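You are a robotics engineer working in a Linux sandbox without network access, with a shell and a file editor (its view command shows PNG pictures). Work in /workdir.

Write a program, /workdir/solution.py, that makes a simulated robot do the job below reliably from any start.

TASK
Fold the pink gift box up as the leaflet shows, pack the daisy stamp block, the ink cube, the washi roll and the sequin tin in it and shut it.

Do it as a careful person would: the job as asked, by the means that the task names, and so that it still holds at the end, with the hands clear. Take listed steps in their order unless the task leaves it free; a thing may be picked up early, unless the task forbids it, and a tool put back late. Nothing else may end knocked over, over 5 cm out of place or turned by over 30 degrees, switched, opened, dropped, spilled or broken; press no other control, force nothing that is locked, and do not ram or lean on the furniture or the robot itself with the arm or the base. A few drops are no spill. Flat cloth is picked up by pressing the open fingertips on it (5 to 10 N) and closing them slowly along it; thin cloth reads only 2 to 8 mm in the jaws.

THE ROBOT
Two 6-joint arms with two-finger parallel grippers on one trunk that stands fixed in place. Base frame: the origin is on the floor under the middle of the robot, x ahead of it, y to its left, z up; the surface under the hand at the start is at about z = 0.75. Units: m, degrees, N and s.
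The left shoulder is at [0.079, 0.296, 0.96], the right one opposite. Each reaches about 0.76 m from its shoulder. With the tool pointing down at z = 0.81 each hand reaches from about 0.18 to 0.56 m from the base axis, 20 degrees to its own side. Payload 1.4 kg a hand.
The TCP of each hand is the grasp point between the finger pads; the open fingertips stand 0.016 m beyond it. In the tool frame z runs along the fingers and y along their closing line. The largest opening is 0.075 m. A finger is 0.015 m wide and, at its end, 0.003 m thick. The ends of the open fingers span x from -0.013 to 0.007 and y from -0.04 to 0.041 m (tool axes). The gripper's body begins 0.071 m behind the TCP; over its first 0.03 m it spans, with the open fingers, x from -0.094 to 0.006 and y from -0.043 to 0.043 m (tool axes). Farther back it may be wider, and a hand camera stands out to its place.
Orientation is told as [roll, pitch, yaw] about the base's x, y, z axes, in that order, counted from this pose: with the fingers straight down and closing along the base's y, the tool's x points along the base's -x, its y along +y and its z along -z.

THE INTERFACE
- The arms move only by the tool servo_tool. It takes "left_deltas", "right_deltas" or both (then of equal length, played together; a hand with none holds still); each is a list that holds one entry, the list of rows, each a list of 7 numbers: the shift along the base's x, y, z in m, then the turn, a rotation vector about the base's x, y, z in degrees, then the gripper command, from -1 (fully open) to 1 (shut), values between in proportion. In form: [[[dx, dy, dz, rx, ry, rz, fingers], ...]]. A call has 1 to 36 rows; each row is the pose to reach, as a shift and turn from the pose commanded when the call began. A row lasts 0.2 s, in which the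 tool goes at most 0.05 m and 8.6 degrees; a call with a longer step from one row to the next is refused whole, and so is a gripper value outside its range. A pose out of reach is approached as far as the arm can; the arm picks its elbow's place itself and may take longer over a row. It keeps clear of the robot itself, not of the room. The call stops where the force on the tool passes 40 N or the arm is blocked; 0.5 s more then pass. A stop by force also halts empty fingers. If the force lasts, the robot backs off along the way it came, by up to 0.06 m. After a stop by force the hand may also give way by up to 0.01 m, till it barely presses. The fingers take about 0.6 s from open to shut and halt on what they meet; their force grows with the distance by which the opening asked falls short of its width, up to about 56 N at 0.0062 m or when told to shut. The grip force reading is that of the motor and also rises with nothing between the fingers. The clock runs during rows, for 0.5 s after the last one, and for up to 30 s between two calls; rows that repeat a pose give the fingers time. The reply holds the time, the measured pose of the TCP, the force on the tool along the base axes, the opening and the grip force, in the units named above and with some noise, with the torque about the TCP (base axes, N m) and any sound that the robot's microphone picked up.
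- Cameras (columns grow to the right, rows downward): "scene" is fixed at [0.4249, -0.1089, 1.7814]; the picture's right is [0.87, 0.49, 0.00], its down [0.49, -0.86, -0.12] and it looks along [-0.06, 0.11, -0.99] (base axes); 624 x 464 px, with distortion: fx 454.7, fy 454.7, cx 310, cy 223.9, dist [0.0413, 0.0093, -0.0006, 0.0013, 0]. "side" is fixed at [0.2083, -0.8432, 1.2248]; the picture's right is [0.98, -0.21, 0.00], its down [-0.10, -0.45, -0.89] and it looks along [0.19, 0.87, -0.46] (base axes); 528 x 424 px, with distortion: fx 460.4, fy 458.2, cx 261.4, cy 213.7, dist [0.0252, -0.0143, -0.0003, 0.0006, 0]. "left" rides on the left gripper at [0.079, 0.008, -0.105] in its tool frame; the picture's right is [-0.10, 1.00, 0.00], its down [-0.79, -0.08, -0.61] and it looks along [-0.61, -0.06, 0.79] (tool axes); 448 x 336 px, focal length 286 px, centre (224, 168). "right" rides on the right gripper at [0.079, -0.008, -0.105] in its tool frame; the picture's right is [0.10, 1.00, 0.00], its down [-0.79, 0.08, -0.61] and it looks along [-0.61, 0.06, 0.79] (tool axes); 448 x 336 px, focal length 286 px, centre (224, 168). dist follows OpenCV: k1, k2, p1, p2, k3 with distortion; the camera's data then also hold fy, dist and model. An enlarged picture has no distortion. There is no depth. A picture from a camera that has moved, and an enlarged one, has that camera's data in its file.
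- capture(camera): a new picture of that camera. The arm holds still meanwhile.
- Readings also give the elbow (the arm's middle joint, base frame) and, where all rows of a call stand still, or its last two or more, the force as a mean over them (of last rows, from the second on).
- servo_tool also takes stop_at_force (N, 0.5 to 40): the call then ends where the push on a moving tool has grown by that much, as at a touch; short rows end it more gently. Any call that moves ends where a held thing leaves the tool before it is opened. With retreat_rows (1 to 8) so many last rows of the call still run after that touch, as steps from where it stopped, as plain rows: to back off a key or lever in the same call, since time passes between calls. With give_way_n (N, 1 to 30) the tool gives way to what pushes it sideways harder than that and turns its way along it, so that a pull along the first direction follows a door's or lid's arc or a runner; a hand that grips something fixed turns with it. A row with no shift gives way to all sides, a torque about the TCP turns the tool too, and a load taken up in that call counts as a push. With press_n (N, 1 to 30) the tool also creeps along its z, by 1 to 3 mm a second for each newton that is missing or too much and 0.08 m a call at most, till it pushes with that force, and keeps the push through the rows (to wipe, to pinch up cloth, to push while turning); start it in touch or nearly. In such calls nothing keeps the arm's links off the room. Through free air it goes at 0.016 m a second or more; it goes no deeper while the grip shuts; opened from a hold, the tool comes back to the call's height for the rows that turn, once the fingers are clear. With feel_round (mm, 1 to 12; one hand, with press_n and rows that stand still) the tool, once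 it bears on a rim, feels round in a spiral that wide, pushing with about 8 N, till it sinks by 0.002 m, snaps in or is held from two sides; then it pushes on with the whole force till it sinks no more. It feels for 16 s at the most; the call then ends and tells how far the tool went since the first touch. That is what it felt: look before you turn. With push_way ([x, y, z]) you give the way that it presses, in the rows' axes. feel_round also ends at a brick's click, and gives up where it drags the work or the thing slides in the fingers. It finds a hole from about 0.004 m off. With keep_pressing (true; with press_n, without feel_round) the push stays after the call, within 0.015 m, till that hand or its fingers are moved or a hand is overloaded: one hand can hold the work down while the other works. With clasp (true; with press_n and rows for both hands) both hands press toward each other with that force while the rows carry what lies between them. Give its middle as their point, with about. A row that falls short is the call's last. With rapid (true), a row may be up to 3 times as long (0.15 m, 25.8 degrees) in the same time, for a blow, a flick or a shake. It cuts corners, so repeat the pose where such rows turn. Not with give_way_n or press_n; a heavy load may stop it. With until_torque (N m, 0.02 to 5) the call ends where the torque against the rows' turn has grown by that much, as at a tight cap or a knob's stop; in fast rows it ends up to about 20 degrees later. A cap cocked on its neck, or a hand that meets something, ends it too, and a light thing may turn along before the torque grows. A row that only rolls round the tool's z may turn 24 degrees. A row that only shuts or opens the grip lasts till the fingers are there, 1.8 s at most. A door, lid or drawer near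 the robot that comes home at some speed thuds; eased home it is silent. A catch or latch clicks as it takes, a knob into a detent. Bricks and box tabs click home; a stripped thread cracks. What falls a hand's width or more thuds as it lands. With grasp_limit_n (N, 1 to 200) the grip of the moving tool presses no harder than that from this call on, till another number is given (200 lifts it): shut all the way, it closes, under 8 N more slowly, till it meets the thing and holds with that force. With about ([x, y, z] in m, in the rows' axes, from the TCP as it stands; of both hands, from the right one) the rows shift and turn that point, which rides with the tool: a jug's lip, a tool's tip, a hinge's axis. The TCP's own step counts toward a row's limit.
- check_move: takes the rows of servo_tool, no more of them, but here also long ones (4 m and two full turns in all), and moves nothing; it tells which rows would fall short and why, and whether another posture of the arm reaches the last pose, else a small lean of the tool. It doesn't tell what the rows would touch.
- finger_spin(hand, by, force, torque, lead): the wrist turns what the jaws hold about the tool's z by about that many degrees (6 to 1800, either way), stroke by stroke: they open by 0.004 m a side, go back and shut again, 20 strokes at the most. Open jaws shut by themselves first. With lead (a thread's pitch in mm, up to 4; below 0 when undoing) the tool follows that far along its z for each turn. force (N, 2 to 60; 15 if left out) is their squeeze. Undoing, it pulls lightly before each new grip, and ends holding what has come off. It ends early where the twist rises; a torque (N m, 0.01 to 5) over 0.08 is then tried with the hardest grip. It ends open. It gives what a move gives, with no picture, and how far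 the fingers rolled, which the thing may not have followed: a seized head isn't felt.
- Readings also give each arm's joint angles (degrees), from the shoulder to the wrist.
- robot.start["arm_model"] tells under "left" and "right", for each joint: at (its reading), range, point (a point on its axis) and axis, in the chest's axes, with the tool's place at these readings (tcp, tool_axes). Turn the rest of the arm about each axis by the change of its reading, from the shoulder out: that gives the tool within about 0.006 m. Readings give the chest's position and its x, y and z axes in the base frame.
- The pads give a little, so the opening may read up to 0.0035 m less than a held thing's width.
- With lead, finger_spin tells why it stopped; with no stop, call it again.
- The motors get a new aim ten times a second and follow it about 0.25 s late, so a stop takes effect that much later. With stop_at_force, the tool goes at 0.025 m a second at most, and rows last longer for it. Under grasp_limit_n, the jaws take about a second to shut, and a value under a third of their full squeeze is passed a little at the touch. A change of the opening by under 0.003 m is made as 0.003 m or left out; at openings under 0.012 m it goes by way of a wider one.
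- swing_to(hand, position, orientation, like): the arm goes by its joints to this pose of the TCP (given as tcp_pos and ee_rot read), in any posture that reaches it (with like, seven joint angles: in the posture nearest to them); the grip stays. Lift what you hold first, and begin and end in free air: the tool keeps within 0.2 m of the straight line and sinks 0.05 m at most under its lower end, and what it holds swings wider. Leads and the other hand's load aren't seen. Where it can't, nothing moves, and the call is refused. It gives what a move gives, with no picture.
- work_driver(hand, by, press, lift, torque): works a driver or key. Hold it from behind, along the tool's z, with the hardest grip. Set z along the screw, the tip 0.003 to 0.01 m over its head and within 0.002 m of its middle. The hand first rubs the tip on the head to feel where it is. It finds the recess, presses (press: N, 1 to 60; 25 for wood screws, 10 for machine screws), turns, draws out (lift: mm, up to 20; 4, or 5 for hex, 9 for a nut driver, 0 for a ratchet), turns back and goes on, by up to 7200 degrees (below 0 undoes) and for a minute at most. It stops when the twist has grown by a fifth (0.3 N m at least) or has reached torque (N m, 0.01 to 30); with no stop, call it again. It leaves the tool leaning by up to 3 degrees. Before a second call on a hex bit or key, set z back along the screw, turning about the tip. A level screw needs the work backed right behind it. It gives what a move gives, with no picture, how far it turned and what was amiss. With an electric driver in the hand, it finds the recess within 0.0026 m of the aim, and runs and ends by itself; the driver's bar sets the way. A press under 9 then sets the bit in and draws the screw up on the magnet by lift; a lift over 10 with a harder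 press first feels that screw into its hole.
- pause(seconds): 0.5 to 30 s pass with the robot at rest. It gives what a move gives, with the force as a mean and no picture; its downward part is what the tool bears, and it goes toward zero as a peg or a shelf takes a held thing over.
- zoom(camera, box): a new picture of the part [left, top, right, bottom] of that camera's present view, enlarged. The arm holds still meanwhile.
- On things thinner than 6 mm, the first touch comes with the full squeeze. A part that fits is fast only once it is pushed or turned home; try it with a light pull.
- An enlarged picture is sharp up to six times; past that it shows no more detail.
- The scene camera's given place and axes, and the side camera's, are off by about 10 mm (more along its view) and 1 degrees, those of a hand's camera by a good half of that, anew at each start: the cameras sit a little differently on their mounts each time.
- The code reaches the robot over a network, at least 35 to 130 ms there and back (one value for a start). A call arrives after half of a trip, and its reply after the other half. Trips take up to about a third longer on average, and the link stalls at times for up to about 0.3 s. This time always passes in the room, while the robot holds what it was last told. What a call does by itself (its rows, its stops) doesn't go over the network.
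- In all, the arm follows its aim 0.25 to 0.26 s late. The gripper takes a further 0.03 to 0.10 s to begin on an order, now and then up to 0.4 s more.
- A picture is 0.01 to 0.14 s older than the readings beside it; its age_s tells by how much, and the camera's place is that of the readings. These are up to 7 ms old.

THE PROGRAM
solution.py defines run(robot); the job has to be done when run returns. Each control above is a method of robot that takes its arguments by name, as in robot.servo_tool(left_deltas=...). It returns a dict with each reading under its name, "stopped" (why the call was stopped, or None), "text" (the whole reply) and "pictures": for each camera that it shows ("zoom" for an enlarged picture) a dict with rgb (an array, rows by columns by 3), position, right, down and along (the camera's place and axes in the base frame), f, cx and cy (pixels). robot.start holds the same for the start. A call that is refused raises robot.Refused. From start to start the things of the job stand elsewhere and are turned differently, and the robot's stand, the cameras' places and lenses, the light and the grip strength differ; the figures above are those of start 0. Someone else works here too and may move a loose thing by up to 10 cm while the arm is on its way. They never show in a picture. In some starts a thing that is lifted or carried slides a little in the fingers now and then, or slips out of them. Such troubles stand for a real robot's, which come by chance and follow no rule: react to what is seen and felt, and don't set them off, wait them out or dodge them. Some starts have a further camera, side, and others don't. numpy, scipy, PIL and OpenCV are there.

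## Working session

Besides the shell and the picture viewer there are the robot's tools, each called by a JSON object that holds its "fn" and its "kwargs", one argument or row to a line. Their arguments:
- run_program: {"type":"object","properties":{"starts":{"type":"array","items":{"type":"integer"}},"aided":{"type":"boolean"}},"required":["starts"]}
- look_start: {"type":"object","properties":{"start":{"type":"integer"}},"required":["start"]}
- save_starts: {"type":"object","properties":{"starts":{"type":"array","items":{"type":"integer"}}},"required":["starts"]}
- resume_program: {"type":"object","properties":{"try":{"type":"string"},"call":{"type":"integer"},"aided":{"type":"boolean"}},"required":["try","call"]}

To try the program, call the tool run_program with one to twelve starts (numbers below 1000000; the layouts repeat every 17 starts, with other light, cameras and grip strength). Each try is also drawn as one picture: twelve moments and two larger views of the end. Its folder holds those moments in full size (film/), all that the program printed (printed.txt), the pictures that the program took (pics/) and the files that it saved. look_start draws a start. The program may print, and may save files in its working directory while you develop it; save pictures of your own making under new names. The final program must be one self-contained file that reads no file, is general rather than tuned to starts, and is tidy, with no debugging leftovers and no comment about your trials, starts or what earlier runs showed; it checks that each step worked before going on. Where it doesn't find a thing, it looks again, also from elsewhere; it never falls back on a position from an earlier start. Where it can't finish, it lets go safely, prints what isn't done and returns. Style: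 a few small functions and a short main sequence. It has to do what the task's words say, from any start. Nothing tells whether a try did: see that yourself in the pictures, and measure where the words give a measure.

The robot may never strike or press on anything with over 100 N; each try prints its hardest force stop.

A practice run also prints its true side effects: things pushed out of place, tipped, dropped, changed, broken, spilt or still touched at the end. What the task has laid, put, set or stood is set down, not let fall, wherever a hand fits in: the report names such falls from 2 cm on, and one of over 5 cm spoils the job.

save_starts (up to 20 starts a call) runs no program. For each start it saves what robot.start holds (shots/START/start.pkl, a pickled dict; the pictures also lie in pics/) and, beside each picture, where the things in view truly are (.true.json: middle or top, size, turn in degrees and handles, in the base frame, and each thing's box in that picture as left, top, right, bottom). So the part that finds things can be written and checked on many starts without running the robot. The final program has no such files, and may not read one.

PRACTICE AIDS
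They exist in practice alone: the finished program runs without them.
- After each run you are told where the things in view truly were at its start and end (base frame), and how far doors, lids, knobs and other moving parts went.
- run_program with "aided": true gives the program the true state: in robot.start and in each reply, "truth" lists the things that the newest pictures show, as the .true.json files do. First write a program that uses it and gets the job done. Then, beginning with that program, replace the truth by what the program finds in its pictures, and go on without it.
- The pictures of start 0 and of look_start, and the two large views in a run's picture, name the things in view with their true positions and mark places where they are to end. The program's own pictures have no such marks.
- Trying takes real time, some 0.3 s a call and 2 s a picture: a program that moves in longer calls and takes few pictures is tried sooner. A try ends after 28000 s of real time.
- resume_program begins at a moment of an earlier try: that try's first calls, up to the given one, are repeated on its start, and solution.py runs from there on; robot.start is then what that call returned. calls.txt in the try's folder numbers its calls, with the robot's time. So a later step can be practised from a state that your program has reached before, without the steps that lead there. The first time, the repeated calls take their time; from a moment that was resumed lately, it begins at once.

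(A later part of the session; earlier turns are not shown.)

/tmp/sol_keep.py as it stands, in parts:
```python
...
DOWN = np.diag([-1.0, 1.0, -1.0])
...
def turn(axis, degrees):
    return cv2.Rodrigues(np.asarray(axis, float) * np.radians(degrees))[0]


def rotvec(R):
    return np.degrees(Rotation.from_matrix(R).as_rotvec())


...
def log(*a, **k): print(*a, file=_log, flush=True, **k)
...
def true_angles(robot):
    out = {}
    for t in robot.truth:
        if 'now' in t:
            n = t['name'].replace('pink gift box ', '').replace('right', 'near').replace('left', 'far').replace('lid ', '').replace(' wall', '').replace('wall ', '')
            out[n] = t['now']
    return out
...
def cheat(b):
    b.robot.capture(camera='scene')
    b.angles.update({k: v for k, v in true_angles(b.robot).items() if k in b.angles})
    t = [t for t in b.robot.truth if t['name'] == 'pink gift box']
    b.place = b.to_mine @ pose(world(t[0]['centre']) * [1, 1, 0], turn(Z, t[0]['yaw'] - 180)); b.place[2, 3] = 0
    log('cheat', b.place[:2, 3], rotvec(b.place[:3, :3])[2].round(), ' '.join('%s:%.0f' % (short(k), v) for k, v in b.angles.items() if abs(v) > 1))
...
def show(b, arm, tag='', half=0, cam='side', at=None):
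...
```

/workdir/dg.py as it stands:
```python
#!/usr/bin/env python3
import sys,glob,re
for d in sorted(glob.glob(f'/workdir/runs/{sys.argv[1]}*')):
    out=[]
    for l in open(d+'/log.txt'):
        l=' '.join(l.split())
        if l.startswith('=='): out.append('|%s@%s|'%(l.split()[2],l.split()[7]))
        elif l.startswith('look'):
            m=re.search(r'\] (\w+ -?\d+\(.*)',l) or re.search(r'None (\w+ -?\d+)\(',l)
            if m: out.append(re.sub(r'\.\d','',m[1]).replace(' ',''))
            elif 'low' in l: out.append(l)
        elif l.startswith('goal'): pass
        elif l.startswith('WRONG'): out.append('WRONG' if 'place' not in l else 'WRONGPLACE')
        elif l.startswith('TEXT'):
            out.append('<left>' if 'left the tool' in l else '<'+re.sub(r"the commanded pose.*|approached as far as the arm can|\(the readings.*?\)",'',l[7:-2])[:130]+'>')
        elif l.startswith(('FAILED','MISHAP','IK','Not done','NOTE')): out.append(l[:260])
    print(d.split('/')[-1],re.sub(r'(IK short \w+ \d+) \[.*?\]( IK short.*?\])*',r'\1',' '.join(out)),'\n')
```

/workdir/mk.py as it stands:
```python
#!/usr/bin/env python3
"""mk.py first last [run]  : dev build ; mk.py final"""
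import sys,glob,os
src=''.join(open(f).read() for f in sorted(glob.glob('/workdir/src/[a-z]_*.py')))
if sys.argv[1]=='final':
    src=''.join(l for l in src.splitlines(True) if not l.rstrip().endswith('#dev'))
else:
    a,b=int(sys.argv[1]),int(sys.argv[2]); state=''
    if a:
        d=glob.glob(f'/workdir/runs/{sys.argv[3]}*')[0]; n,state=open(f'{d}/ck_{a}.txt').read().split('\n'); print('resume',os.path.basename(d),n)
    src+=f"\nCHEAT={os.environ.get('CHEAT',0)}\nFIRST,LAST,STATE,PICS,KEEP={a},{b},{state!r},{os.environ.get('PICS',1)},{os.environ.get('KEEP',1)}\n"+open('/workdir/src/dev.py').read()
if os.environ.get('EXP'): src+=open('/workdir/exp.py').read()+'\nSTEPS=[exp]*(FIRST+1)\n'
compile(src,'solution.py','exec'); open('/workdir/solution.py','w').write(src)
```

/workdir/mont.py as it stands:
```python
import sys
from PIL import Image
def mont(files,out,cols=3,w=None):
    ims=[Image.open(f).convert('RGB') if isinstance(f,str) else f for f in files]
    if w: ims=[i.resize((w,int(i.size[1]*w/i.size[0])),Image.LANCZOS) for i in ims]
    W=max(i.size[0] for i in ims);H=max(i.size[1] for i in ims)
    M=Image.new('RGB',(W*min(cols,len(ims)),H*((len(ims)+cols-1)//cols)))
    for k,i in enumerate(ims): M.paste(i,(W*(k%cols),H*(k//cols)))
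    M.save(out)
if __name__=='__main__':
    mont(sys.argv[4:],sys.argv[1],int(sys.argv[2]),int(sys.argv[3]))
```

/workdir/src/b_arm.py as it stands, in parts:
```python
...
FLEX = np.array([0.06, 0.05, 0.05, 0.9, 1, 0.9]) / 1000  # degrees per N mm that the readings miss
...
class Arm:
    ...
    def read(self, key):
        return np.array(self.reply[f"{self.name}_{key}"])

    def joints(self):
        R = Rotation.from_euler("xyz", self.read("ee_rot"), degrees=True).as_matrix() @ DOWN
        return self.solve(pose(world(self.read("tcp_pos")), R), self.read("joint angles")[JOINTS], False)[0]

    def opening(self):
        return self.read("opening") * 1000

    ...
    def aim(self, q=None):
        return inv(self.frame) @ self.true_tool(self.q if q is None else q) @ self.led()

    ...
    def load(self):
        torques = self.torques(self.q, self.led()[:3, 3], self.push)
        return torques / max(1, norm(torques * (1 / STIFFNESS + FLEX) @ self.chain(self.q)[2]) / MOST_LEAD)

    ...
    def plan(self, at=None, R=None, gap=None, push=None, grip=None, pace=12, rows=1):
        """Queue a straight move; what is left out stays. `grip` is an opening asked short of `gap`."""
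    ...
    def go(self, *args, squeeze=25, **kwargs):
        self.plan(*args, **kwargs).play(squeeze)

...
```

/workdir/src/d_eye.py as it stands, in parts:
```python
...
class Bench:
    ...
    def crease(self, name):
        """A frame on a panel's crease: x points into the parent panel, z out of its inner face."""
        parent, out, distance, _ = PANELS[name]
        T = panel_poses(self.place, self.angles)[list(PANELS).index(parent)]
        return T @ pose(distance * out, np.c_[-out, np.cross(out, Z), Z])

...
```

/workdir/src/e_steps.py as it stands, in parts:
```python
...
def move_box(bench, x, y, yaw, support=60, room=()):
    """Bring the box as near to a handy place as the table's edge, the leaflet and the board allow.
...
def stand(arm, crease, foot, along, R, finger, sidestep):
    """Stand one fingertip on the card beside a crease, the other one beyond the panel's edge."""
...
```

```bash
cd /workdir && ./dg.py 086; cat runs/086_start4/log.txt | cut -c1-200 | head -150
```

```text
086_start1 |0@104| fs22(22) fs28(28) <left> <left> fs36(35) fs-18(80) WRONG fs-16(85) WRONG ns27(23) ns51(49) <left> ns81(80) ns-30(86) WRONG |1@435| nbe87(88) fbe87(85) nfe87(86) ffe86(86) |2@656| top17(18) front94(89) WRONG <heard: click, click> front93(89) WRONG |3@882| fw17(14) fw38(37) fw59(58) fw101(92) WRONG nw31(29) nw55(53) nw93(92) flap27(32) flap62(59) flap71(70) |4@1207| back33(32) |5@1280| <left> |6@1404| back32(32) <left> lid90(94) WRONG |7@1518| 

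086_start11 |0@94| fs26(24) <stopped in row 10 (right hand): the force on the tool passed its limit at 40 N ; > <left> MISHAP the far side would not stand up | the right arm was held up ['stroke', 'play'] fs36(32) <left> fs72(71) fs-28(88) WRONG ns25(26) <left> ns49(48) <left> ns2(79) WRONG ns77(85) WRONG |1@411| nbe93(88) WRONG fbe86(85) nfe83(83) ffe100(87) WRONG |2@615| top22(16) IK short left 4 front54(52) <left> IK short left 4 front51(52) <left> IK short left 4 front89(52) WRONG FAILED fold_front Stuck('the front wall did not lock') 

086_start13 |0@96| fs14(22) WRONG fs36(35) <left> fs81(80) fs-17(85) WRONG ns25(25) ns44(44) ns-6(86) WRONG |1@354| nbe90(88) fbe88(87) nfe86(84) ffe99(88) WRONG |2@548| <left> <left> top18(19) <heard: click, click> front94(89) WRONG |3@670| fw11(5) fw23(8) WRONG <left> <left> fw34(35) fw58(57) fw-15(91) WRONG <left> nw33(32) nw61(60) nw94(94) flap27(31) flap40(59) WRONG flap5(72) WRONG |4@1016| back32(33) |5@1087| |6@1200| back32(33) WRONGPLACE IK short right 2 <left> <left> lid84(85) FAILED shut_lid Stuck('the lid does not stay shut') 

086_start3 |0@98| fs20(24) fs38(36) fs74(83) WRONG <left> <left> ns26(25) ns41(40) <left> <stopped in row 8 (right hand): the arm was blocked (hand on something outside); > <stopped in row 8 (right hand): the force on the tool passed its limit at 44 N ; > MISHAP the near side would not stand up | the right arm was held up ['stroke', 'go', 'play'] ns79(80) IK short right 2 ns85(85) |1@375| nbe90(88) fbe87(86) nfe90(85) WRONG ffe75(78) WRONG |2@578| <left> <left> top17(19) IK short left 3 front54(52) IK short left 2 MISHAP the front wall did not lock | the double wall is not between the fingers ['click_tabs'] front75(52) WRONG IK short left 3 MISHAP the front wall did not lock | the double wall is not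 between the fingers ['click_tabs'] front74(52) WRONG FAILED fold_front Stuck('the front wall did not lock') 

086_start4 |0@97| fs-2(0) fs1(3) fs25(25) fs39(40) <left> fs80(80) fs-25(85) WRONG ns23(25) ns47(47) ns-15(85) WRONG |1@392| nbe90(88) fbe80(87) WRONG nfe91(84) WRONG ffe41(87) WRONG |2@587| top21(16) <heard: click, click> front89(89) |3@696| fw-1(0) fw-2(0) fw-1(0) fw-4(0) fw-1(0) fw-2(0) fw-4(0) fw-3(0) fw-2(0) FAILED fold_lid_flaps Stuck('the far wing would not stand up') 

086_start8 |0@103| FAILED fold_sides Stuck('the box could not be slid into reach') 

search [ 412. -196.] -40
blank [ 416.1 -182.9] [-5.3 12.6  0.8 -0.2  1.3 16.   0.7  0.2 -0. ] 366.0
room 236 609 1280 [399.7 120.8] [356  20]
  look#1 [ 416. -183.] -39.2 sc 363 off [0 0 0 0 0] 
mount [-1.8 -0.8  2.6  0.2]
440.0 648.5 765.5 861.0 1012.5 1140.0 cal right [  0.7  -0.4   0.1  -4.6   0.   -5.6  -0.1   0.1   0.2   0.3  -0.1  -0.  -30.2   6.4   6.5  -0.2  -0.3  -0.4   0.    0.1   0.1   0.    0.   -0.2]
  look#2 [ 416. -183.] -39.2 sc 364 off [0 0 0 0 0] 
mount [-0.2  0.4  7.   0.9]
434.0 577.5 633.5 793.0 960.5 1203.0 cal left [-0.2 -0.9  1.   2.3 -0.1  0.2 -0.2 -0.2 -0.1  0.2  0.3 -0.  -4.2  5.1  2.6  0.3 -0.7  0.2 -0.2  0.2  0.1 -0.4 -0.  -0.2]
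== done 0 prepare call 41 sim 97 real 74
goal 378 -198 -39
hold r [ -2 -62   6] e [-2 -2  2] F [-1 -1 20] Ty-0.1 o4/0 box [0 0 0 0 0] 
dragged [ -6.  -8. -16.] r [ -24 -102    5] e [-4 -6  2] F [ 4  6 16] Ty-0.2 o4/0 box [-27 -37   0   0   0] 
  look#3 [ 370. -196.] -39.1 sc 412 off [0 0 1 0 0] 
clamp r [23 33  6] e [4 3 5] F [ 1 -1 31] Ty-0.6 o70/10 box [2 1 0 0 0] 
roll r [20 32  6] e [1 2 5] F [ 1  1 26] Ty-0.3 o54/0 box [2 1 0 0 0] 
  look#4 [ 372. -197.] -39.2 sc 356 off [0 0 1 0 0] fs -2(0.0)
clamp r [24 35  6] e [4 3 5] F [ 4  0 28] Ty-0.3 o71/14 box [1 0 0 0 0] 
roll r [22 33  5] e [1 2 5] F [ 2  2 26] Ty-0.4 o54/0 box [2 1 0 0 0] fs:3
  look#5 [ 374. -198.] -39.2 sc 352 off [0 0 0 0 0] fs 1(3.2)
clamp r [26 36  6] e [4 3 5] F [ 2  0 29] Ty-0.3 o72/13 box [2 0 0 0 0] 
roll r [16 34  6] e [-6  2  5] F [-3  1 21] Ty-0.3 o55/4 box [0 1 0 0 0] fs:57
  look#6 [ 372. -197.] -39.1 sc 342 off [0 0 0 0 0] fs 25(25.8)
clamp r [28 31  5] e [2 1 3] F [-2  1 24] Ty-0.9 o71/0 box [0 0 0 0 0] fs:27
roll r [20 35  7] e [-6  5  5] F [-1  2 23] Ty-0.0 o49/5 box [0 0 0 0 0] fs:85
  look#7 [ 370. -195.] -38.8 sc 424 off [0 1 0 0 0] fs 39(40.2)
clamp r [36 31  5] e [2 2 4] F [-1  1 21] Ty-0.8 o71/1 box [0 1 0 0 0] fs:41
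roll r [31 34  5] e [-2  5  3] F [ 2  1 28] Ty-0.3 o28/0 box [0 1 0 0 0] fs:124
TEXT ['stopped in row 6 (right hand): the held thing left the tool; the commanded pose is now the measured one']
shut r [21 35  9] e [-13   6   7] F [-2  2 26] Ty0.3 o13/4 box [-1  0  0  0  0] fbe:-4 ffe:-4 fs:136
  look#8 [ 363. -189.] -38.3 sc 394 off [0 1 1 0 0] fs 80(80.6)
over 155 r [49 34  7] e [-9  4  5] F [ 3  2 29] Ty0.3 o33/4 box [0 1 0 0 0] fbe:-16 ffe:-16 fs:142
  look#9 [ 362. -189.] -38.1 sc 320 off [1 1 1 0 0] fs -25(85.6)
WRONG far side
goal 369 -215 -11
  look#10 [ 364. -215.] -11.6 sc 305 off [ 0  1  1 -1  0] 
clamp r [ 24 -32   5] e [ 3 -3  3] F [-3 -2 29] Ty-0.8 o69/14 box [ 0  1  0 -1  0] fs:86
roll r [ 13 -30  10] e [-8 -1  7] F [-3  1 28] Ty-0.5 o56/5 box [ 1  1  0 -1  0] fbe:-7 ns:57
  look#11 [ 367. -215.] -11.7 sc 320 off [ 0  1  0 -1  0] ns 23(25.4)
clamp r [ 26 -32   5] e [ 0 -3  2] F [-4 -2 26] Ty-1.1 o71/0 box [ 0  1  0 -1  0] ns:25
roll r [ 20 -30  10] e [-6 -1  7] F [-2  0 28] Ty-0.4 o45/0 box [ 0  1  0 -1  0] ns:95
  look#12 [ 367. -214.] -11.7 sc 325 off [-1  1  0 -1  0] ns 47(47.2)
clamp r [ 35 -34   5] e [-1 -3  2] F [-3  1 27] Ty-1.1 o70/0 box [-1  1  0 -1  0] ns:47
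roll r [ 31 -32  10] e [-5 -1  6] F [-3 -1 26] Ty-0.3 o28/0 box [-1  1  0 -1  0] ns:127
shut r [ 20 -33  13] e [-16  -2  10] F [-3  1 26] Ty0.2 o15/8 box [-1  1  0 -1  0] nbe:-14 nfe:-14 ns:142
  look#13 [ 367. -214.] -11.6 sc 318 off [ 0  1  0 -1  0] ns -15(85.1)
WRONG near side
== done 1 fold_sides call 208 sim 392 real 373
goal 369 -215 -11
hold l [ 11 116  -1] e [-2 -3 -5] F [ 2 -2 29] Ty0.5 o60/1 box [ 0  1  0 -1  0] ffe:-7 nfe:-6 ns:85
  look#14 [ 368. -214.] -11.7 sc 187 off [-1  0  0 -1  0] 
ear [ 13.  18. -69.] r [-130 -131   14] e [ 0  0 -2] F [-1  2  1] Ty0.0 o12/0 box [-1  0  0 -1  0] nbe:-6
swept r [-74 -57  15] e [-3 -2 -1] F [ 1 -3 -1] Ty0.0 o31/1 box [-1  0  1 -1  0] nbe:148 ns:90
  look#15 [ 367. -214.] -11.7 sc 201 off [ 0  0  1 -1  0] nbe 90(88.7)
goal 369 -215 -11
ear [ 16.  16. -89.] r [ 127 -131   16] e [0 0 0] F [ 3 -1 -1] Ty0.0 o14/0 box [ 0  0  1 -1  0] 
swept r [ 70 -54  15] e [-1  2 -1] F [ 2 -2  0] Ty0.0 o34/0 box [ 0  0  1 -1  0] fbe:140 nbe:89
  look#16 [ 367. -213.] -11.6 sc 213 off [ 0  0  1 -1  0] fbe 80(87.2)
WRONG far back ear
goal 357 -215 -11
  look#17 [ 359. -216.] -10.7 sc 291 off [ 0  0  1 -1  0] 
hold r [  11 -117    5] e [-5  0 -2] F [-1  0 32] Ty0.5 o60/0 box [ 0  0  0 -1  0] fbe:87 ns:85
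  look#18 [ 359. -216.] -10.7 sc 250 off [ 0  0  0 -1  0] 
ear [-13.  18.  69.] l [-129  131   15] e [ 1 -1 -1] F [ 0  0 -1] Ty0.0 o12/0 box [ 0  0  0 -1  0] 
swept l [-74  60  14] e [-3  5 -2] F [-3  4  1] Ty-0.0 o31/0 box [ 0  0  0 -1  0] nfe:141 ns:87
  look#19 [ 360. -216.] -10.7 sc 278 off [-1  0  0 -1  0] nfe 91(84.5)
WRONG near front ear
goal 357 -215 -11
ear [-31.  -2.  74.] l [136 130  17] e [ 1 -1  1] F [-4  1  1] Ty-0.0 o12/0 box [-1  0  0 -1  0] 
swept l [73 53 21] e [ 2 -3  5] F [-4  3  1] Ty-0.0 o36/1 box [-1  0  0 -1  0] ffe:146
  look#20 [ 360. -216.] -10.7 sc 270 off [-1  0  0 -1  0] ffe 41(87.3)
WRONG far front ear
== done 2 fold_ears call 275 sim 587 real 586
clamp r [ 17 -29   6] e [ 3 -4  5] F [ 3  0 29] Ty-0.2 o69/14 box [ 0  2  1 -1  0] ffe:87 nfe:84 ns:85
roll r [  5 -25   6] e [-8  0  5] F [-1 -2 28] Ty-0.3 o53/0 box [ 0  2  1 -1  0] inner:14 top:44
  look#21 [ 359. -216.] -10.7 sc 368 off [ 0  0  1 -1  0] top 21(16.8)
hold r [-28 -37   8] e [-6  3  1] F [-1 -1 34] Ty-0.2 o5/0 box [ 0  0  0 -1  0] top:17
under l [-18 176   5] e [ 2 11 -3] F [-4  7  6] Ty0.0 o0/6 box [ 0  0  0 -1  0] inner:1
0 l [-16 169  15] e [4 8 0] F [-1  5 -1] Ty0.0 o0/7 box [ 0  0  0 -1  0] inner:6 top:28
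45 l [-25 126  67] e [-5 -3  2] F [ 1  2 -2] Ty-0.1 o0/7 box [ 0  0  0 -1  0] front:44 inner:8 top:33
90 l [-20  70  80] e [ 0 -3  3] F [-2  3  2] Ty0.0 o50/0 box [ 0  0  0 -1  0] ffe:89 front:88 inner:7 nfe:89 ns:84 top:30
(149, [0, -2, -5]) l [-20  55  73] e [ 0 -2  2] F [-1  3  6] Ty0.0 o53/1 box [ 0  0  0 -1  0] ffe:94 front:91 inner:12 nfe:94 top:46
(181, [-1, -2, -6]) l [-19  48  56] e [ 1 -1  4] F [0 3 9] Ty0.0 o48/1 box [ 0  0  0 -1  0] ffe:98 fs:87 inner:16 nfe:98 ns:87 top:74
(213, [0, -2, -3]) l [-33  50  24] e [-13  -3 -12] F [-2  1  1] Ty-0.0 o37/3 box [ 0  0  0 -1  0] ffe:92 fs:90 inner:40 nfe:91 ns:90 top:97
upright l [-32  86  14] e [-12  -2 -10] F [-2  2  0] Ty0.0 o26/7 box [ 1  0  0 -1  0] ffe:90 inner:59 nfe:90
low l [-30  84   5] e [-10  -4  -5] F [-3  1 14] Ty0.0 o28/3 box [ 1  0  0 -1  0] front:90 inner:61
squeezed l [-28  85   7] e [-8 -3 -3] F [ 0 -3  1] Ty0.1 o15/18 box [ 1  0  0 -1  0] fs:88 inner:100 ns:88 top:72
TEXT ['heard: click, click']
drawn l [-18  84  22] e [ 2 -4  2] F [ 0  0 16] Ty-0.1 o10/14 box [ 1  0  0 -1  0] top:81
  look#22 [ 360. -216.] -10.7 sc 316 off [-1  0  1 -1  0] front 89(89.5)
== done 3 fold_front call 333 sim 696 real 716
goal 358 -150 0
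  look#23 [ 354. -152.] 0.2 sc 196 off [1 1 1 0 0] 
clamp r [ 30 221   5] e [ 3 -3  5] F [ 2  0 29] Ty-0.3 o69/13 box [2 1 1 0 0] fs:89
roll r [ 29 221   3] e [ 2 -3  3] F [ 5 -1 29] Ty-0.4 o50/0 box [2 0 1 0 0] 
  look#24 [ 355. -152.] 0.3 sc 163 off [ 0  0  1 -1  0] fw -1(0.1)
clamp r [ 29 221   5] e [ 3 -3  5] F [ 1  1 29] Ty-0.7 o68/12 box [ 2  0  1 -1  0] 
roll r [ 27 222   3] e [ 1 -3  3] F [ 5 -2 28] Ty-0.4 o50/0 box [ 2  0  1 -1  0] 
  look#25 [ 358. -153.] 0.5 sc 172 off [-1  1  1 -1  0] fw -2(0.1)
clamp r [ 29 222   5] e [ 3 -3  5] F [ 2  1 30] Ty-0.5 o68/15 box [1 1 1 0 0] 
roll r [ 28 222   3] e [ 1 -3  3] F [ 3 -2 24] Ty-0.3 o50/0 box [1 1 1 0 0] 
  look#26 [ 360. -153.] 0.8 sc 169 off [-1  1  1  0  0] fw -1(0.1)
clamp r [ 30 221   5] e [ 3 -3  5] F [ 4  1 28] Ty-0.1 o69/9 box [1 1 1 0 0] 
roll r [ 28 221   3] e [ 2 -3  3] F [ 4 -2 27] Ty-0.3 o50/0 box [1 0 1 0 0] 
  look#27 [ 362. -153.] 1.0 sc 175 off [0 0 1 0 0] fw -4(0.1)
clamp r [ 30 222   5] e [ 3 -3  5] F [ 1  1 28] Ty-0.4 o68/14 box [2 0 1 0 0] 
roll r [ 28 223   4] e [ 2 -3  4] F [ 1 -2 23] Ty-0.3 o50/0 box [2 0 1 0 0] 
  look#28 [ 364. -154.] 1.2 sc 165 off [0 1 1 0 0] fw -1(0.1)
clamp r [ 33 220   5] e [ 3 -3  5] F [ 4  0 29] Ty0.1 o71/10 box [1 1 1 0 0] 
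roll r [ 32 221   3] e [ 2 -2  3] F [ 1 -2 24] Ty-0.3 o48/0 box [1 1 1 0 0] 
  look#29 [ 365. -154.] 1.4 sc 156 off [-1  0  1 -1  0] fw -2(0.2)
clamp r [ 32 222   5] e [ 3 -3  5] F [ 2  0 29] Ty-0.6 o71/12 box [ 1  0  1 -1  0] 
roll r [ 30 223   4] e [ 1 -2  4] F [ 0 -3 23] Ty-0.3 o51/0 box [ 1  0  1 -1  0] 
  look#30 [ 366. -155.] 1.7 sc 169 off [ 0  1  1 -1  0] fw -4(0.2)
clamp r [ 30 221   5] e [ 3 -3  5] F [ 5  1 29] Ty-0.1 o69/10 box [1 1 1 0 0] 
roll r [ 28 222   5] e [ 1 -2  5] F [ 2 -2 24] Ty-0.3 o50/0 box [2 1 1 0 0] 
  look#31 [ 368. -155.] 1.8 sc 162 off [0 1 1 0 0] fw -3(0.3)
clamp r [ 28 221   5] e [ 3 -3  5] F [ 3  0 28] Ty-0.3 o68/14 box [2 1 1 0 0] 
roll r [ 26 223   6] e [ 1 -2  6] F [ 0 -1 23] Ty-0.3 o50/0 box [2 0 1 0 0] 
  look#32 [ 370. -155.] 2.0 sc 156 off [0 0 1 0 0] fw -2(0.4)
FAILED fold_lid_flaps Stuck('the far wing would not stand up') 
```

```bash
cd /workdir && for f in runs/08[36]_start*/log.txt; do echo $f; awk '/^clamp/{c=$0; getline r; while (r ~ /^TEXT/) getline r; if (c ~ /o[0-9]+\/([6-9]|[12][0-9]) /) {sub(/box.*/,"",c); sub(/F \[.*Ty/,"Ty",r); sub(/box \[[^]]*\]/,"",r); print c, "|", r}}' $f | tr -s ' ' | cut -c1-150; done; cat exp.py; python3 -c "
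import pickle
for i in range(17): print(i, list(pickle.load(open(f'/workdir/shots/{i}/start.pkl','rb'))['pictures']), end='; ')"
```

```text
runs/083_start1/log.txt
clamp r [ 19 -31 4] e [ 6 -3 3] F [-1 -1 25] Ty-0.5 o69/9 | roll r [ 11 -32 6] e [-3 -4 6] Ty-0.4 o56/4 ns:55
clamp r [ 27 -32 4] e [-1 -1 1] F [-1 0 24] Ty-0.8 o73/12 | roll r [ 21 -31 8] e [-7 -1 5] Ty-0.1 o44/0 ns:100
clamp r [19 30 2] e [2 3 5] F [ 0 -1 27] Ty-0.7 o65/15 | roll r [13 27 5] e [-4 0 8] Ty-0.3 o53/4 fs:51
runs/083_start3/log.txt
clamp r [ 22 -32 1] e [ 6 -1 4] F [ 0 -1 25] Ty-0.8 o67/14 | roll r [ 14 -34 4] e [-2 -3 7] Ty-0.4 o54/6 ns:55
clamp r [21 32 1] e [1 2 5] F [-2 -1 25] Ty-0.8 o67/10 | roll r [15 28 3] e [-6 -2 8] Ty-0.2 o56/5 fs:55 nbe:-9
runs/083_start4/log.txt
clamp r [ 15 -32 5] e [ 2 -3 3] F [ 1 -1 30] Ty0.1 o65/9 | roll r [ 9 -33 8] e [-4 -4 6] Ty-0.5 o54/5 ns:53
clamp r [25 32 5] e [4 3 5] F [ 0 -1 28] Ty-0.8 o71/14 | roll r [21 32 6] e [-1 3 6] Ty-0.4 o55/0 fs:4
clamp r [22 32 6] e [4 3 5] F [ 2 -1 28] Ty-0.6 o68/14 | roll r [12 31 7] e [-6 2 7] Ty-0.1 o53/4 fs:54
clamp r [ 15 -25 5] e [ 3 -3 5] F [ 2 -1 28] Ty-0.2 o68/10 | roll r [ 3 -23 5] e [-10 -1 5] Ty-0.3 o51/1 ffe:84 inner:14 top:42
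runs/083_start8/log.txt
runs/086_start1/log.txt
clamp r [22 31 2] e [2 3 5] F [-2 0 28] Ty-0.6 o68/9 | roll r [13 28 6] e [-7 -1 10] Ty-0.2 o54/3 fs:51
clamp r [ 19 -30 4] e [ 5 -2 3] F [-1 -1 27] Ty-0.5 o67/15 | roll r [ 9 -32 7] e [-5 -4 5] Ty-0.4 o55/5 fbe:-6 ns:54
clamp r [ 29 -30 4] e [ 0 -1 1] F [-3 0 24] Ty-0.8 o73/16 | roll r [ 21 -30 7] e [-8 -2 4] Ty-0.1 o40/0 ns:103
clamp r [ 19 -29 3] e [ 2 -2 4] F [ 1 2 28] Ty-0.4 o70/14 | roll r [ 10 -30 4] e [-6 -3 6] Ty-0.3 o55/1 inner:14 top:47
clamp r [ 23 225 2] e [ 2 -2 5] F [ 2 0 26] Ty-0.3 o63/14 | roll r [ 22 224 1] e [ 1 -4 3] Ty-0.3 o47/0 fw:15
clamp r [ 25 -224 3] e [5 1 3] F [-1 -2 28] Ty-0.2 o66/11 | roll r [ 20 -224 6] e [-1 1 5] Ty-0.4 o49/0 nw:29
clamp r [29 18 2] e [2 3 3] F [ 0 1 27] Ty-0.5 o68/11 | roll r [23 17 5] e [-4 2 6] Ty-0.2 o53/3 flap:72
runs/086_start11/log.txt
clamp r [21 32 -1] e [0 2 5] F [-1 0 24] Ty-0.5 o69/12 | roll r [18 33 -3] e [-3 3 3] Ty-0.3 o56/5 fs:56
clamp r [27 30 2] e [-2 0 1] F [-2 0 20] Ty-0.6 o69/7 | roll r [25 28 2] e [-4 -2 1] Ty-0.2 o38/0 fs:102
clamp r [ 25 -31 2] e [6 0 3] F [-1 1 23] Ty-0.8 o71/10 | roll r [ 17 -32 4] e [-2 -2 6] Ty-0.3 o57/5 fbe:-16 ns:59
clamp r [ 17 -26 -1] e [ 0 -1 4] F [-1 3 25] Ty-0.0 o70/9 | roll r [ 8 -25 1] e [-9 0 5] Ty-0.2 o54/5 inner:16 top:44
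runs/086_start13/log.txt
clamp r [22 33 6] e [3 3 5] F [ 3 0 29] Ty-0.3 o68/13 | roll r [13 32 7] e [-6 2 6] Ty-0.3 o54/5 fs:53
clamp r [27 30 6] e [2 0 4] F [ 0 1 23] Ty-0.7 o70/11 | roll r [16 30 9] e [-8 1 7] Ty-0.0 o49/5 fs:69
clamp r [31 29 6] e [2 2 4] F [ 1 1 23] Ty-0.4 o70/7 | roll r [24 33 8] e [-6 6 6] Ty-0.3 o38/0 fs:107
clamp r [ 26 -32 5] e [ 4 -3 3] F [-4 0 29] Ty-1.1 o70/12 | roll r [ 15 -32 10] e [-8 -3 8] Ty-0.4 o58/6 fbe:-6 ns:59
clamp r [ 20 -29 6] e [ 3 -3 5] F [ 1 0 30] Ty-0.4 o70/14 | roll r [ 8 -26 6] e [-9 0 5] Ty-0.2 o54/0 ffe:87 top:20
clamp r [ 31 223 6] e [ 3 -3 5] F [ 2 0 28] Ty-0.6 o66/9 | roll r [ 26 222 6] e [-2 -4 5] Ty-0.2 o50/0 fw:6
clamp r [ 30 223 6] e [ 3 -3 5] F [ 0 -1 28] Ty-0.6 o66/10 | roll r [ 19 224 8] e [-8 -2 6] Ty-0.1 o45/0 fw:35
clamp r [ 29 -221 3] e [4 2 3] F [-6 -2 28] Ty-1.1 o67/13 | roll r [ 16 -223 10] e [-9 0 10] Ty-0.4 o48/0 nw:32
clamp r [ 32 -224 5] e [0 1 2] F [-3 -2 24] Ty-0.8 o66/6 | roll r [ 24 -225 13] e [-8 0 9] Ty-0.3 o31/0 nw:120
clamp r [24 16 6] e [3 3 4] F [ 2 1 29] Ty-0.2 o66/10 | roll r [18 15 8] e [-3 2 6] Ty-0.2 o50/6 flap:68
runs/086_start3/log.txt
clamp r [19 31 1] e [1 2 5] F [ 0 0 25] Ty-0.3 o68/14 | roll r [14 29 2] e [-5 0 7] Ty-0.3 o57/6 fs:56
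clamp r [ 23 -33 1] e [ 6 -1 4] F [-1 -1 25] Ty-0.8 o68/11 | roll r [ 14 -33 4] e [-3 -2 7] Ty-0.3 o54/0 ns:25
clamp r [ 21 -30 1] e [ 1 -1 4] F [ 1 2 27] Ty-0.2 o73/10 | roll r [ 11 -28 1] e [-9 1 5] Ty-0.1 o53/0 inner:1 top:20
runs/086_start4/log.txt
clamp r [23 33 6] e [4 3 5] F [ 1 -1 31] Ty-0.6 o70/10 | roll r [20 32 6] e [1 2 5] Ty-0.3 o54/0 
clamp r [24 35 6] e [4 3 5] F [ 4 0 28] Ty-0.3 o71/14 | roll r [22 33 5] e [1 2 5] Ty-0.4 o54/0 fs:3
clamp r [26 36 6] e [4 3 5] F [ 2 0 29] Ty-0.3 o72/13 | roll r [16 34 6] e [-6 2 5] Ty-0.3 o55/4 fs:57
clamp r [ 24 -32 5] e [ 3 -3 3] F [-3 -2 29] Ty-0.8 o69/14 | roll r [ 13 -30 10] e [-8 -1 7] Ty-0.5 o56/5 fbe:-7 ns:57
clamp r [ 17 -29 6] e [ 3 -4 5] F [ 3 0 29] Ty-0.2 o69/14 | roll r [ 5 -25 6] e [-8 0 5] Ty-0.3 o53/0 inner:14 top:44
clamp r [ 30 221 5] e [ 3 -3 5] F [ 2 0 29] Ty-0.3 o69/13 | roll r [ 29 221 3] e [ 2 -3 3] Ty-0.4 o50/0 
clamp r [ 29 221 5] e [ 3 -3 5] F [ 1 1 29] Ty-0.7 o68/12 | roll r [ 27 222 3] e [ 1 -3 3] Ty-0.4 o50/0 
clamp r [ 29 222 5] e [ 3 -3 5] F [ 2 1 30] Ty-0.5 o68/15 | roll r [ 28 222 3] e [ 1 -3 3] Ty-0.3 o50/0 
clamp r [ 30 221 5] e [ 3 -3 5] F [ 4 1 28] Ty-0.1 o69/9 | roll r [ 28 221 3] e [ 2 -3 3] Ty-0.3 o50/0 
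clamp r [ 30 222 5] e [ 3 -3 5] F [ 1 1 28] Ty-0.4 o68/14 | roll r [ 28 223 4] e [ 2 -3 4] Ty-0.3 o50/0 
clamp r [ 33 220 5] e [ 3 -3 5] F [ 4 0 29] Ty0.1 o71/10 | roll r [ 32 221 3] e [ 2 -2 3] Ty-0.3 o48/0 
clamp r [ 32 222 5] e [ 3 -3 5] F [ 2 0 29] Ty-0.6 o71/12 | roll r [ 30 223 4] e [ 1 -2 4] Ty-0.3 o51/0 
clamp r [ 30 221 5] e [ 3 -3 5] F [ 5 1 29] Ty-0.1 o69/10 | roll r [ 28 222 5] e [ 1 -2 5] Ty-0.3 o50/0 
clamp r [ 28 221 5] e [ 3 -3 5] F [ 3 0 28] Ty-0.3 o68/14 | roll r [ 26 223 6] e [ 1 -2 6] Ty-0.3 o50/0 
runs/086_start8/log.txt
def click_tabs(bench, arm):
    arm.finger, arm.q = 1, arm.joints()
    arm.go(push=0 * Z, grip=arm.gap)
    arm.go((-20, 88, 27), gap=28)
    arm.go((-20, 88, 10), push=-10 * Z, pace=4)
    show(bench, arm, 'low')
    arm.go(gap=10, push=0 * Z, grip=0, rows=10, squeeze=25)
    show(bench, arm, 'squeezed')
    for k in range(2):
        arm.go(gap=16, rows=3)
        arm.go((-20, 88, 30), push=3*Z, pace=5)
        show(bench, arm, 'up')
        arm.go(gap=10, push=0*Z, grip=0, rows=6, squeeze=12)
        show(bench, arm, 'gripped')
        for f in (10,18,26):
            arm.go((-20, 88, 20), push=-f * Z, grip=0, rows=4, squeeze=12)
            show(bench, arm, 'down %d'%f)
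        arm.go(push=0*Z, grip=0, squeeze=12)
        if arm.clicked: break
    arm.finger = 0
    arm.go((-20, 83, 25), gap=44)
    show(bench, arm, 'open')
    arm.go((-20, 83, 65))
    arm.go((0, 81, 58), turn(Y,-22)@DOWN, gap=0)
    arm.settle(); arm.touch()
    for f in (5,12,20):
        arm.go(push=-f*Z); show(bench, arm, 'press %d'%f)
    arm.go(push=0*Z)
    arm.go((0,81,70)); show(bench, arm, 'off')
def exp(b): fold_front(b)
0 ['scene', 'right', 'left', 'side']; 1 ['scene', 'right', 'left', 'side']; 2 ['scene', 'right', 'left', 'side']; 3 ['scene', 'right', 'left', 'side']; 4 ['scene', 'right', 'left', 'side']; 5 ['scene', 'right', 'left', 'side']; 6 ['scene', 'right', 'left', 'side']; 7 ['scene', 'right', 'left', 'side']; 8 ['scene', 'right', 'left', 'side']; 9 ['scene', 'right', 'left', 'side']; 10 ['scene', 'right', 'left', 'side']; 11 ['scene', 'right', 'left', 'side']; 12 ['scene', 'right', 'left', 'side']; 13 ['scene', 'right', 'left', 'side']; 14 ['scene', 'right', 'left', 'side']; 15 ['scene', 'right', 'left', 'side']; 16 ['scene', 'right', 'left', 'side']; 
```

```bash
cd /workdir && cat > exp.py <<'E'
def trial(bench, tag, weight=0.3, tilt0=-2.8, squeeze=15, dspin=0, lean_=0, push=22, foot=30, pic=0):
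    name, length, along, spin = "far wing", 39.7, 225, 90
    arm, inner = bench.right, -1
    def tilted(d): return turn(Y, d) @ turn(X, lean_) @ turn(Z, spin + dspin) @ DOWN
    log('---', tag)
    foot = stand(arm, bench.crease(name), foot, along, tilted(tilt0), inner, 0)
    arm.finger = weight * inner
    arm.go(push=-push * Z)
    show(bench, arm, 'stand')
    arm.go(grip=foot + length - 16, rows=4, squeeze=squeeze)
    arm.q, arm.gap, arm.finger = arm.joints(), arm.opening(), inner
    t = lambda: rotvec(arm.aim(arm.joints() - FLEX * arm.load())[:3, :3] @ (turn(Z, spin) @ DOWN).T).round(1)
    show(bench, arm, 'clamp %s' % t(), 25 * pic, at=np.array([-40, along, 3]))
    for tilt in (2, 5, 8):
        arm.go(R=tilted(tilt), grip=arm.gap - 8, squeeze=squeeze)
        a = true_angles(bench.robot)[name]
        log('   tilt', tilt, t(), 'o%.1f/%.0f' % (arm.opening(), arm.read('grasp_force')), 'fw', a)
        if a > 7: break
    arm.go(R=tilted(0), grip=arm.gap - 8, squeeze=squeeze)
    arm.go(gap=75, push=-8 * Z)
    arm.plan(push=0 * Z).go((foot, along, 20))
    cheat(bench)
def exp(b):
    move_box(b, 380, -150, 0, support=75, room=[(150, -225, 0)])
    trial(b, 'base', pic=1)
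    trial(b, 'w-0.2', weight=-0.2)
    trial(b, 'w0.6', weight=0.6)
    trial(b, 'sq25', squeeze=25)
    trial(b, 'sq40', squeeze=40)
    trial(b, 'tilt-7', tilt0=-7, pic=1)
    trial(b, 'spin+4', dspin=4)
    trial(b, 'spin-4', dspin=-4)
    trial(b, 'lean+5', lean_=5)
    trial(b, 'lean-5', lean_=-5)
E
EXP=1 ./mk.py 4 4 086_start4
```

```text
resume 086_start4 333
```

{"fn": "resume_program", "kwargs": {
  "try": "086_start4",
  "call": 333,
  "aided": true
}}

```text
start 4: the program ran to its end; ended at 952 s after 185 calls; force stops 0; side effects: none; picture: runs/087_start4/film.png
truly, at the start (base frame, m): pink gift box middle [0.431, -0.19, 0.751], turned 141.0 degrees; daisy stamp block middle [0.361, 0.151, 0.768], turned 20.0 degrees; pink gift box inside top [0.43, -0.191, 0.753], turned 141.0 degrees; ink cube middle [0.438, 0.173, 0.768], turned 10.0 degrees; washi roll middle [0.386, 0.065, 0.768], turned -164.0 degrees; sequin tin middle [0.463, 0.087, 0.767], turned 26.0 degrees; order board middle [0.412, 0.119, 0.754], turned 16.0 degrees; pink gift box right side middle [0.338, -0.113, 0.751], turned to 0.0 degrees (shut 90.0, open 0.0); pink gift box right back ear middle [0.268, -0.198, 0.751], turned to 0.0 degrees (shut 90.0, open 0.0); pink gift box right front ear middle [0.41, -0.026, 0.751], turned to -0.0 degrees (shut 90.0, open 0.0); pink gift box back wall middle [0.361, -0.275, 0.751], turned to -0.0 degrees (shut 90.0, open 0.0); pink gift box right lid wing middle [0.206, -0.289, 0.751], turned to 0.0 degrees (shut 90.0, open 0.0); pink gift box front wall middle [0.502, -0.104, 0.751], turned to -0.0 degrees (shut 90.0, open 0.0); pink gift box lid middle [0.294, -0.357, 0.751], turned to -0.0 degrees (shut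 90.0, open 0.0); pink gift box wall top middle [0.519, -0.083, 0.751], turned to -0.0 degrees (shut 90.0, open 0.0); pink gift box inner wall middle [0.536, -0.062, 0.751], turned to -0.0 degrees (shut 90.0, open 0.0)
truly, at the end (base frame, m): pink gift box middle [0.381, -0.159, 0.752], turned -180.0 degrees; daisy stamp block middle [0.361, 0.151, 0.768], turned 20.0 degrees; pink gift box inside top [0.381, -0.161, 0.753], turned -180.0 degrees; ink cube middle [0.438, 0.173, 0.768], turned 10.0 degrees; washi roll middle [0.386, 0.065, 0.768], turned -164.0 degrees; sequin tin middle [0.463, 0.087, 0.767], turned 26.0 degrees; pink gift box left lid wing middle [0.492, -0.379, 0.752], turned to 1.1 degrees (shut 90.0, open 0.0); pink gift box lid middle [0.382, -0.376, 0.751], turned to 0.0 degrees (shut 90.0, open 0.0); pink gift box lid flap middle [0.382, -0.477, 0.752], turned to 0.2 degrees (shut 90.0, open 0.0); pink gift box left back ear middle [0.451, -0.244, 0.776], turned to 87.0 degrees (shut 90.0, open 0.0); pink gift box back wall middle [0.382, -0.27, 0.752], turned to -0.0 degrees (shut 90.0, open 0.0); pink gift box right lid wing middle [0.271, -0.379, 0.752], turned to 0.1 degrees (shut 90.0, open 0.0); pink gift box right back ear middle [0.312, -0.243, 0.776], turned to 88.4 degrees (shut 90.0, open 0.0); pink gift box left side middle [0.478, -0.159, 0.776], turned to 89.4 degrees (shut 90.0, open 0.0); pink gift box right side middle [0.284, -0.159, 0.776], turned to 88.7 degrees (shut 90.0, open 0.0); pink gift box left front ear middle [0.449, -0.076, 0.776], turned to 89.6 degrees (shut 90.0, open 0.0)
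truly, parts that move: pink gift box right side turns from 90 (shut) to 0 (open) degrees: 0 at the start, 0 to 143.1 on the way, 88.7 at the end; pink gift box right back ear turns from 90 (shut) to 0 (open) degrees: 0 at the start, -19.6 to 149.2 on the way, 88.4 at the end; pink gift box right front ear turns from 90 (shut) to 0 (open) degrees: -0 at the start, -19.7 to 142.5 on the way, 89.6 at the end; pink gift box back wall turns from 90 (shut) to 0 (open) degrees: -0 at the start, -0.2 to 0.2 on the way, -0 at the end; pink gift box right lid wing turns from 90 (shut) to 0 (open) degrees: 0 at the start, 0 to 0.1 on the way, 0.1 at the end; pink gift box front wall turns from 90 (shut) to 0 (open) degrees: -0 at the start, -0.1 to 90.9 on the way, 89.5 at the end; pink gift box lid turns from 90 (shut) to 0 (open) degrees: -0 at the start, -0.1 to 0.3 on the way, 0 at the end; pink gift box wall top turns from 90 (shut) to 0 (open) degrees: -0 at the start, -0 to 98.3 on the way, 80.5 at the end
```

```bash
cd /workdir && cat runs/087_start4/log.txt | tr -s ' ' | grep -v ^cheat | cut -c1-140; cat v.sh; python3 mont.py /tmp/m0.png 2 600 runs/087_start4/s_*.png
```

```text
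goal 358 -150 0
 look#1 [ 356. -152.] 0.3 sc 212 off [ 0 1 1 -1 0] 
--- base
stand r [ 5 222 4] e [ 1 -2 4] F [ 5 -1 29] Ty0.9 o75/0 box [ 0 1 1 -1 0] fbe:87 ffe:90 fs:89 nbe:89 ns:89
clamp [-0.2 -3.1 1.8] r [ 30 223 5] e [ 3 -3 5] F [ 2 0 29] Ty-0.4 o69/14 box [ 2 1 1 -1 0] 
 tilt 2 [0.7 1.8 1. ] o69.0/12 fw 7.6
--- w-0.2
stand r [-14 222 2] e [ 2 -3 3] F [ 1 1 29] Ty0.4 o75/0 box [0 0 1 0 0] fw:1
clamp [-0.3 -3.3 0.7] r [ 32 223 5] e [ 3 -3 5] F [ 2 1 29] Ty-0.2 o72/15 box [1 0 1 0 0] 
 tilt 2 [0.2 2.3 0.2] o70.9/12 fw 10.2
--- w0.6
stand r [ 17 224 5] e [ 2 -2 4] F [ 0 -1 27] Ty-0.6 o74/0 box [0 0 1 0 0] 
clamp [-1.1 -3.1 0.5] r [ 32 224 5] e [ 3 -3 5] F [ 2 -1 28] Ty-0.7 o72/13 box [0 0 1 0 0] 
 tilt 2 [0.1 1.6 0.5] o71.3/10 fw 8.4
--- sq25
stand r [ 6 222 5] e [ 2 -2 3] F [ 6 1 28] Ty1.0 o74/0 box [0 0 1 0 0] 
clamp [-0.9 -3.2 0. ] r [ 31 221 5] e [ 3 -3 5] F [ 0 2 28] Ty-0.8 o69/24 box [0 0 1 0 0] 
 tilt 2 [ 0.3 2. -0.1] o66.7/21 fw 8.9
--- sq40
stand r [ 4 222 4] e [ 2 -2 4] F [ 4 2 29] Ty0.8 o73/0 box [0 0 1 0 0] 
clamp [-0.5 -2. -0.4] r [ 18 222 5] e [ 2 -3 5] F [ 0 0 28] Ty-0.7 o56/16 box [0 0 1 0 0] fw:3
 tilt 2 [ 0.2 2.7 -0. ] o47.5/0 fw 1.0
 tilt 5 [ 0.6 5.7 -0. ] o47.2/0 fw 1.0
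 tilt 8 [0.6 8.6 0.1] o47.2/0 fw 1.0
--- tilt-7
stand r [ 1 221 7] e [ 2 -2 3] F [ 6 1 30] Ty1.0 o74/0 box [0 1 1 0 0] fw:-0
clamp [-0.5 -3.8 -0.1] r [ 5 221 5] e [ 2 -3 5] F [ 3 1 28] Ty-0.3 o49/6 box [1 0 1 1 0] 
 tilt 2 [ 0.6 1.7 -0.4] o47.9/15 fw 6.5
 tilt 5 [ 0.6 4.8 -0.4] o47.5/13 fw 10.0
--- spin+4
stand r [ 3 220 4] e [ 2 -2 4] F [ 6 1 27] Ty0.8 o74/0 box [0 0 1 0 0] fw:1
clamp [-0.7 -3.2 3.8] r [ 28 222 5] e [ 3 -3 5] F [ 2 1 31] Ty-0.5 o67/14 box [2 0 1 0 0] 
 tilt 2 [0.5 1.3 3.6] o67.0/13 fw 8.0
--- spin-4
stand r [ 4 224 3] e [ 2 -3 3] F [-1 0 27] Ty-1.0 o73/0 box [0 0 1 0 0] 
clamp [ 0. -3.2 -3.2] r [ 29 222 5] e [ 3 -3 5] F [ 2 1 29] Ty-0.5 o68/9 box [0 0 1 0 0] 
 tilt 2 [ 0. 2.2 -3.6] o67.7/15 fw 9.4
--- lean+5
stand r [ 4 223 4] e [ 2 -1 3] F [ 5 1 28] Ty0.6 o75/0 box [0 0 1 0 0] 
clamp [ 4.3 -3. 0.1] r [ 29 223 5] e [ 3 -2 5] F [ 2 0 29] Ty-0.4 o70/10 box [2 0 1 0 0] 
 tilt 2 [ 5.1 1.9 -0.3] o69.3/15 fw 6.4
 tilt 5 [ 5.3 5. -0.1] o63.4/0 fw 0.6
 tilt 8 [ 5.1 7.8 -0.2] o63.4/0 fw 0.6
--- lean-5
stand r [ 5 222 5] e [ 3 -3 4] F [ 3 -1 30] Ty0.2 o75/0 box [0 0 1 0 0] fw:0
clamp [-6.9 -2.8 0.1] r [ 29 222 6] e [ 3 -4 6] F [ 2 -1 30] Ty-0.6 o69/12 box [1 0 1 0 0] 
 tilt 2 [-5.5 1.6 0.3] o69.0/11 fw 7.0
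 tilt 5 [-4.9 4.9 0.4] o68.3/15 fw 12.2
== done 4 exp call 518 sim 952 real 803
#!/bin/bash
# v.sh cols width [run]  : log + montage of s_*.png
rm -f /tmp/m0.png; d=$(ls -d /workdir/runs/${3}*|tail -1); echo $d; cat $d/log.txt; ls $d/s_*.png >/dev/null 2>&1 && python3 /workdir/mont.py /tmp/m0.png ${1:-6} ${2:-260} $d/s_*.png
exit 0
```

View /tmp/m0.png

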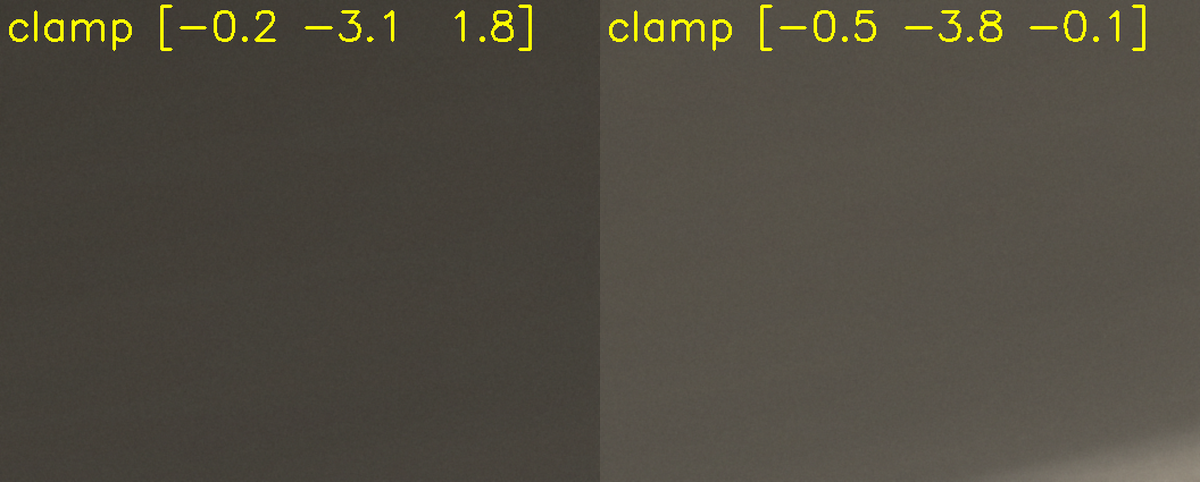

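```bash
cd /workdir && cat > exp.py <<'E'
def trial(bench, weight=0.3, tilt0=-2.8, squeeze=15, dspin=0, lean_=0, push=22, foot=30, short_=8, rows=1):
    name, length, along, spin = "far wing", 39.7, 225, 90
    arm, inner = bench.right, -1
    def tilted(d): return turn(Y, d) @ turn(X, lean_) @ turn(Z, spin + dspin) @ DOWN
    foot = stand(arm, bench.crease(name), foot, along, tilted(tilt0), inner, 0)
    a0 = true_angles(bench.robot)[name]
    arm.finger = weight * inner
    arm.go(push=-push * Z)
    arm.go(grip=foot + length - 16, rows=4, squeeze=squeeze)
    arm.q, arm.gap, arm.finger = arm.joints(), arm.opening(), inner
    t = lambda: rotvec(arm.aim(arm.joints() - FLEX * arm.load())[:3, :3] @ (turn(Z, spin) @ DOWN).T).round(1)
    t0, o0, f0 = t(), arm.opening(), arm.read('grasp_force')
    arm.go(R=tilted(4), grip=arm.gap - short_, squeeze=squeeze, rows=rows)
    a = true_angles(bench.robot)[name]
    log('  a0', a0, t0, t(), 'o%.1f/%.0f o%.1f/%.0f' % (o0, f0, arm.opening(), arm.read('grasp_force')), 'fw', a, 'slip %.1f' % (np.radians((t()[1] - t0[1]) * arm.opening() - (a - a0) * length)))
    arm.go(R=tilted(0), grip=arm.gap - 8, squeeze=squeeze)
    arm.go(gap=75, push=-8 * Z)
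    arm.plan(push=0 * Z).plan((foot, along, 20)).plan((25, along, 20), gap=60).go((25, along, 6))
    arm.finger = 0
    arm.go((-5, along, 3), push=-20 * Z, rows=12)
    arm.plan(push=0 * Z).go((-5, along, 20))
    cheat(bench)
def exp(b):
    move_box(b, 380, -150, 0, support=75, room=[(150, -225, 0)])
    for k in range(3):
        for v in ({}, dict(weight=-0.1), dict(squeeze=21), dict(short_=20), dict(rows=8), dict(lean_=-2), dict(dspin=-3)):
            log(v, end=' '); trial(b, **v)
E
EXP=1 ./mk.py 4 4 086_start4
```

```text
resume 086_start4 333
```

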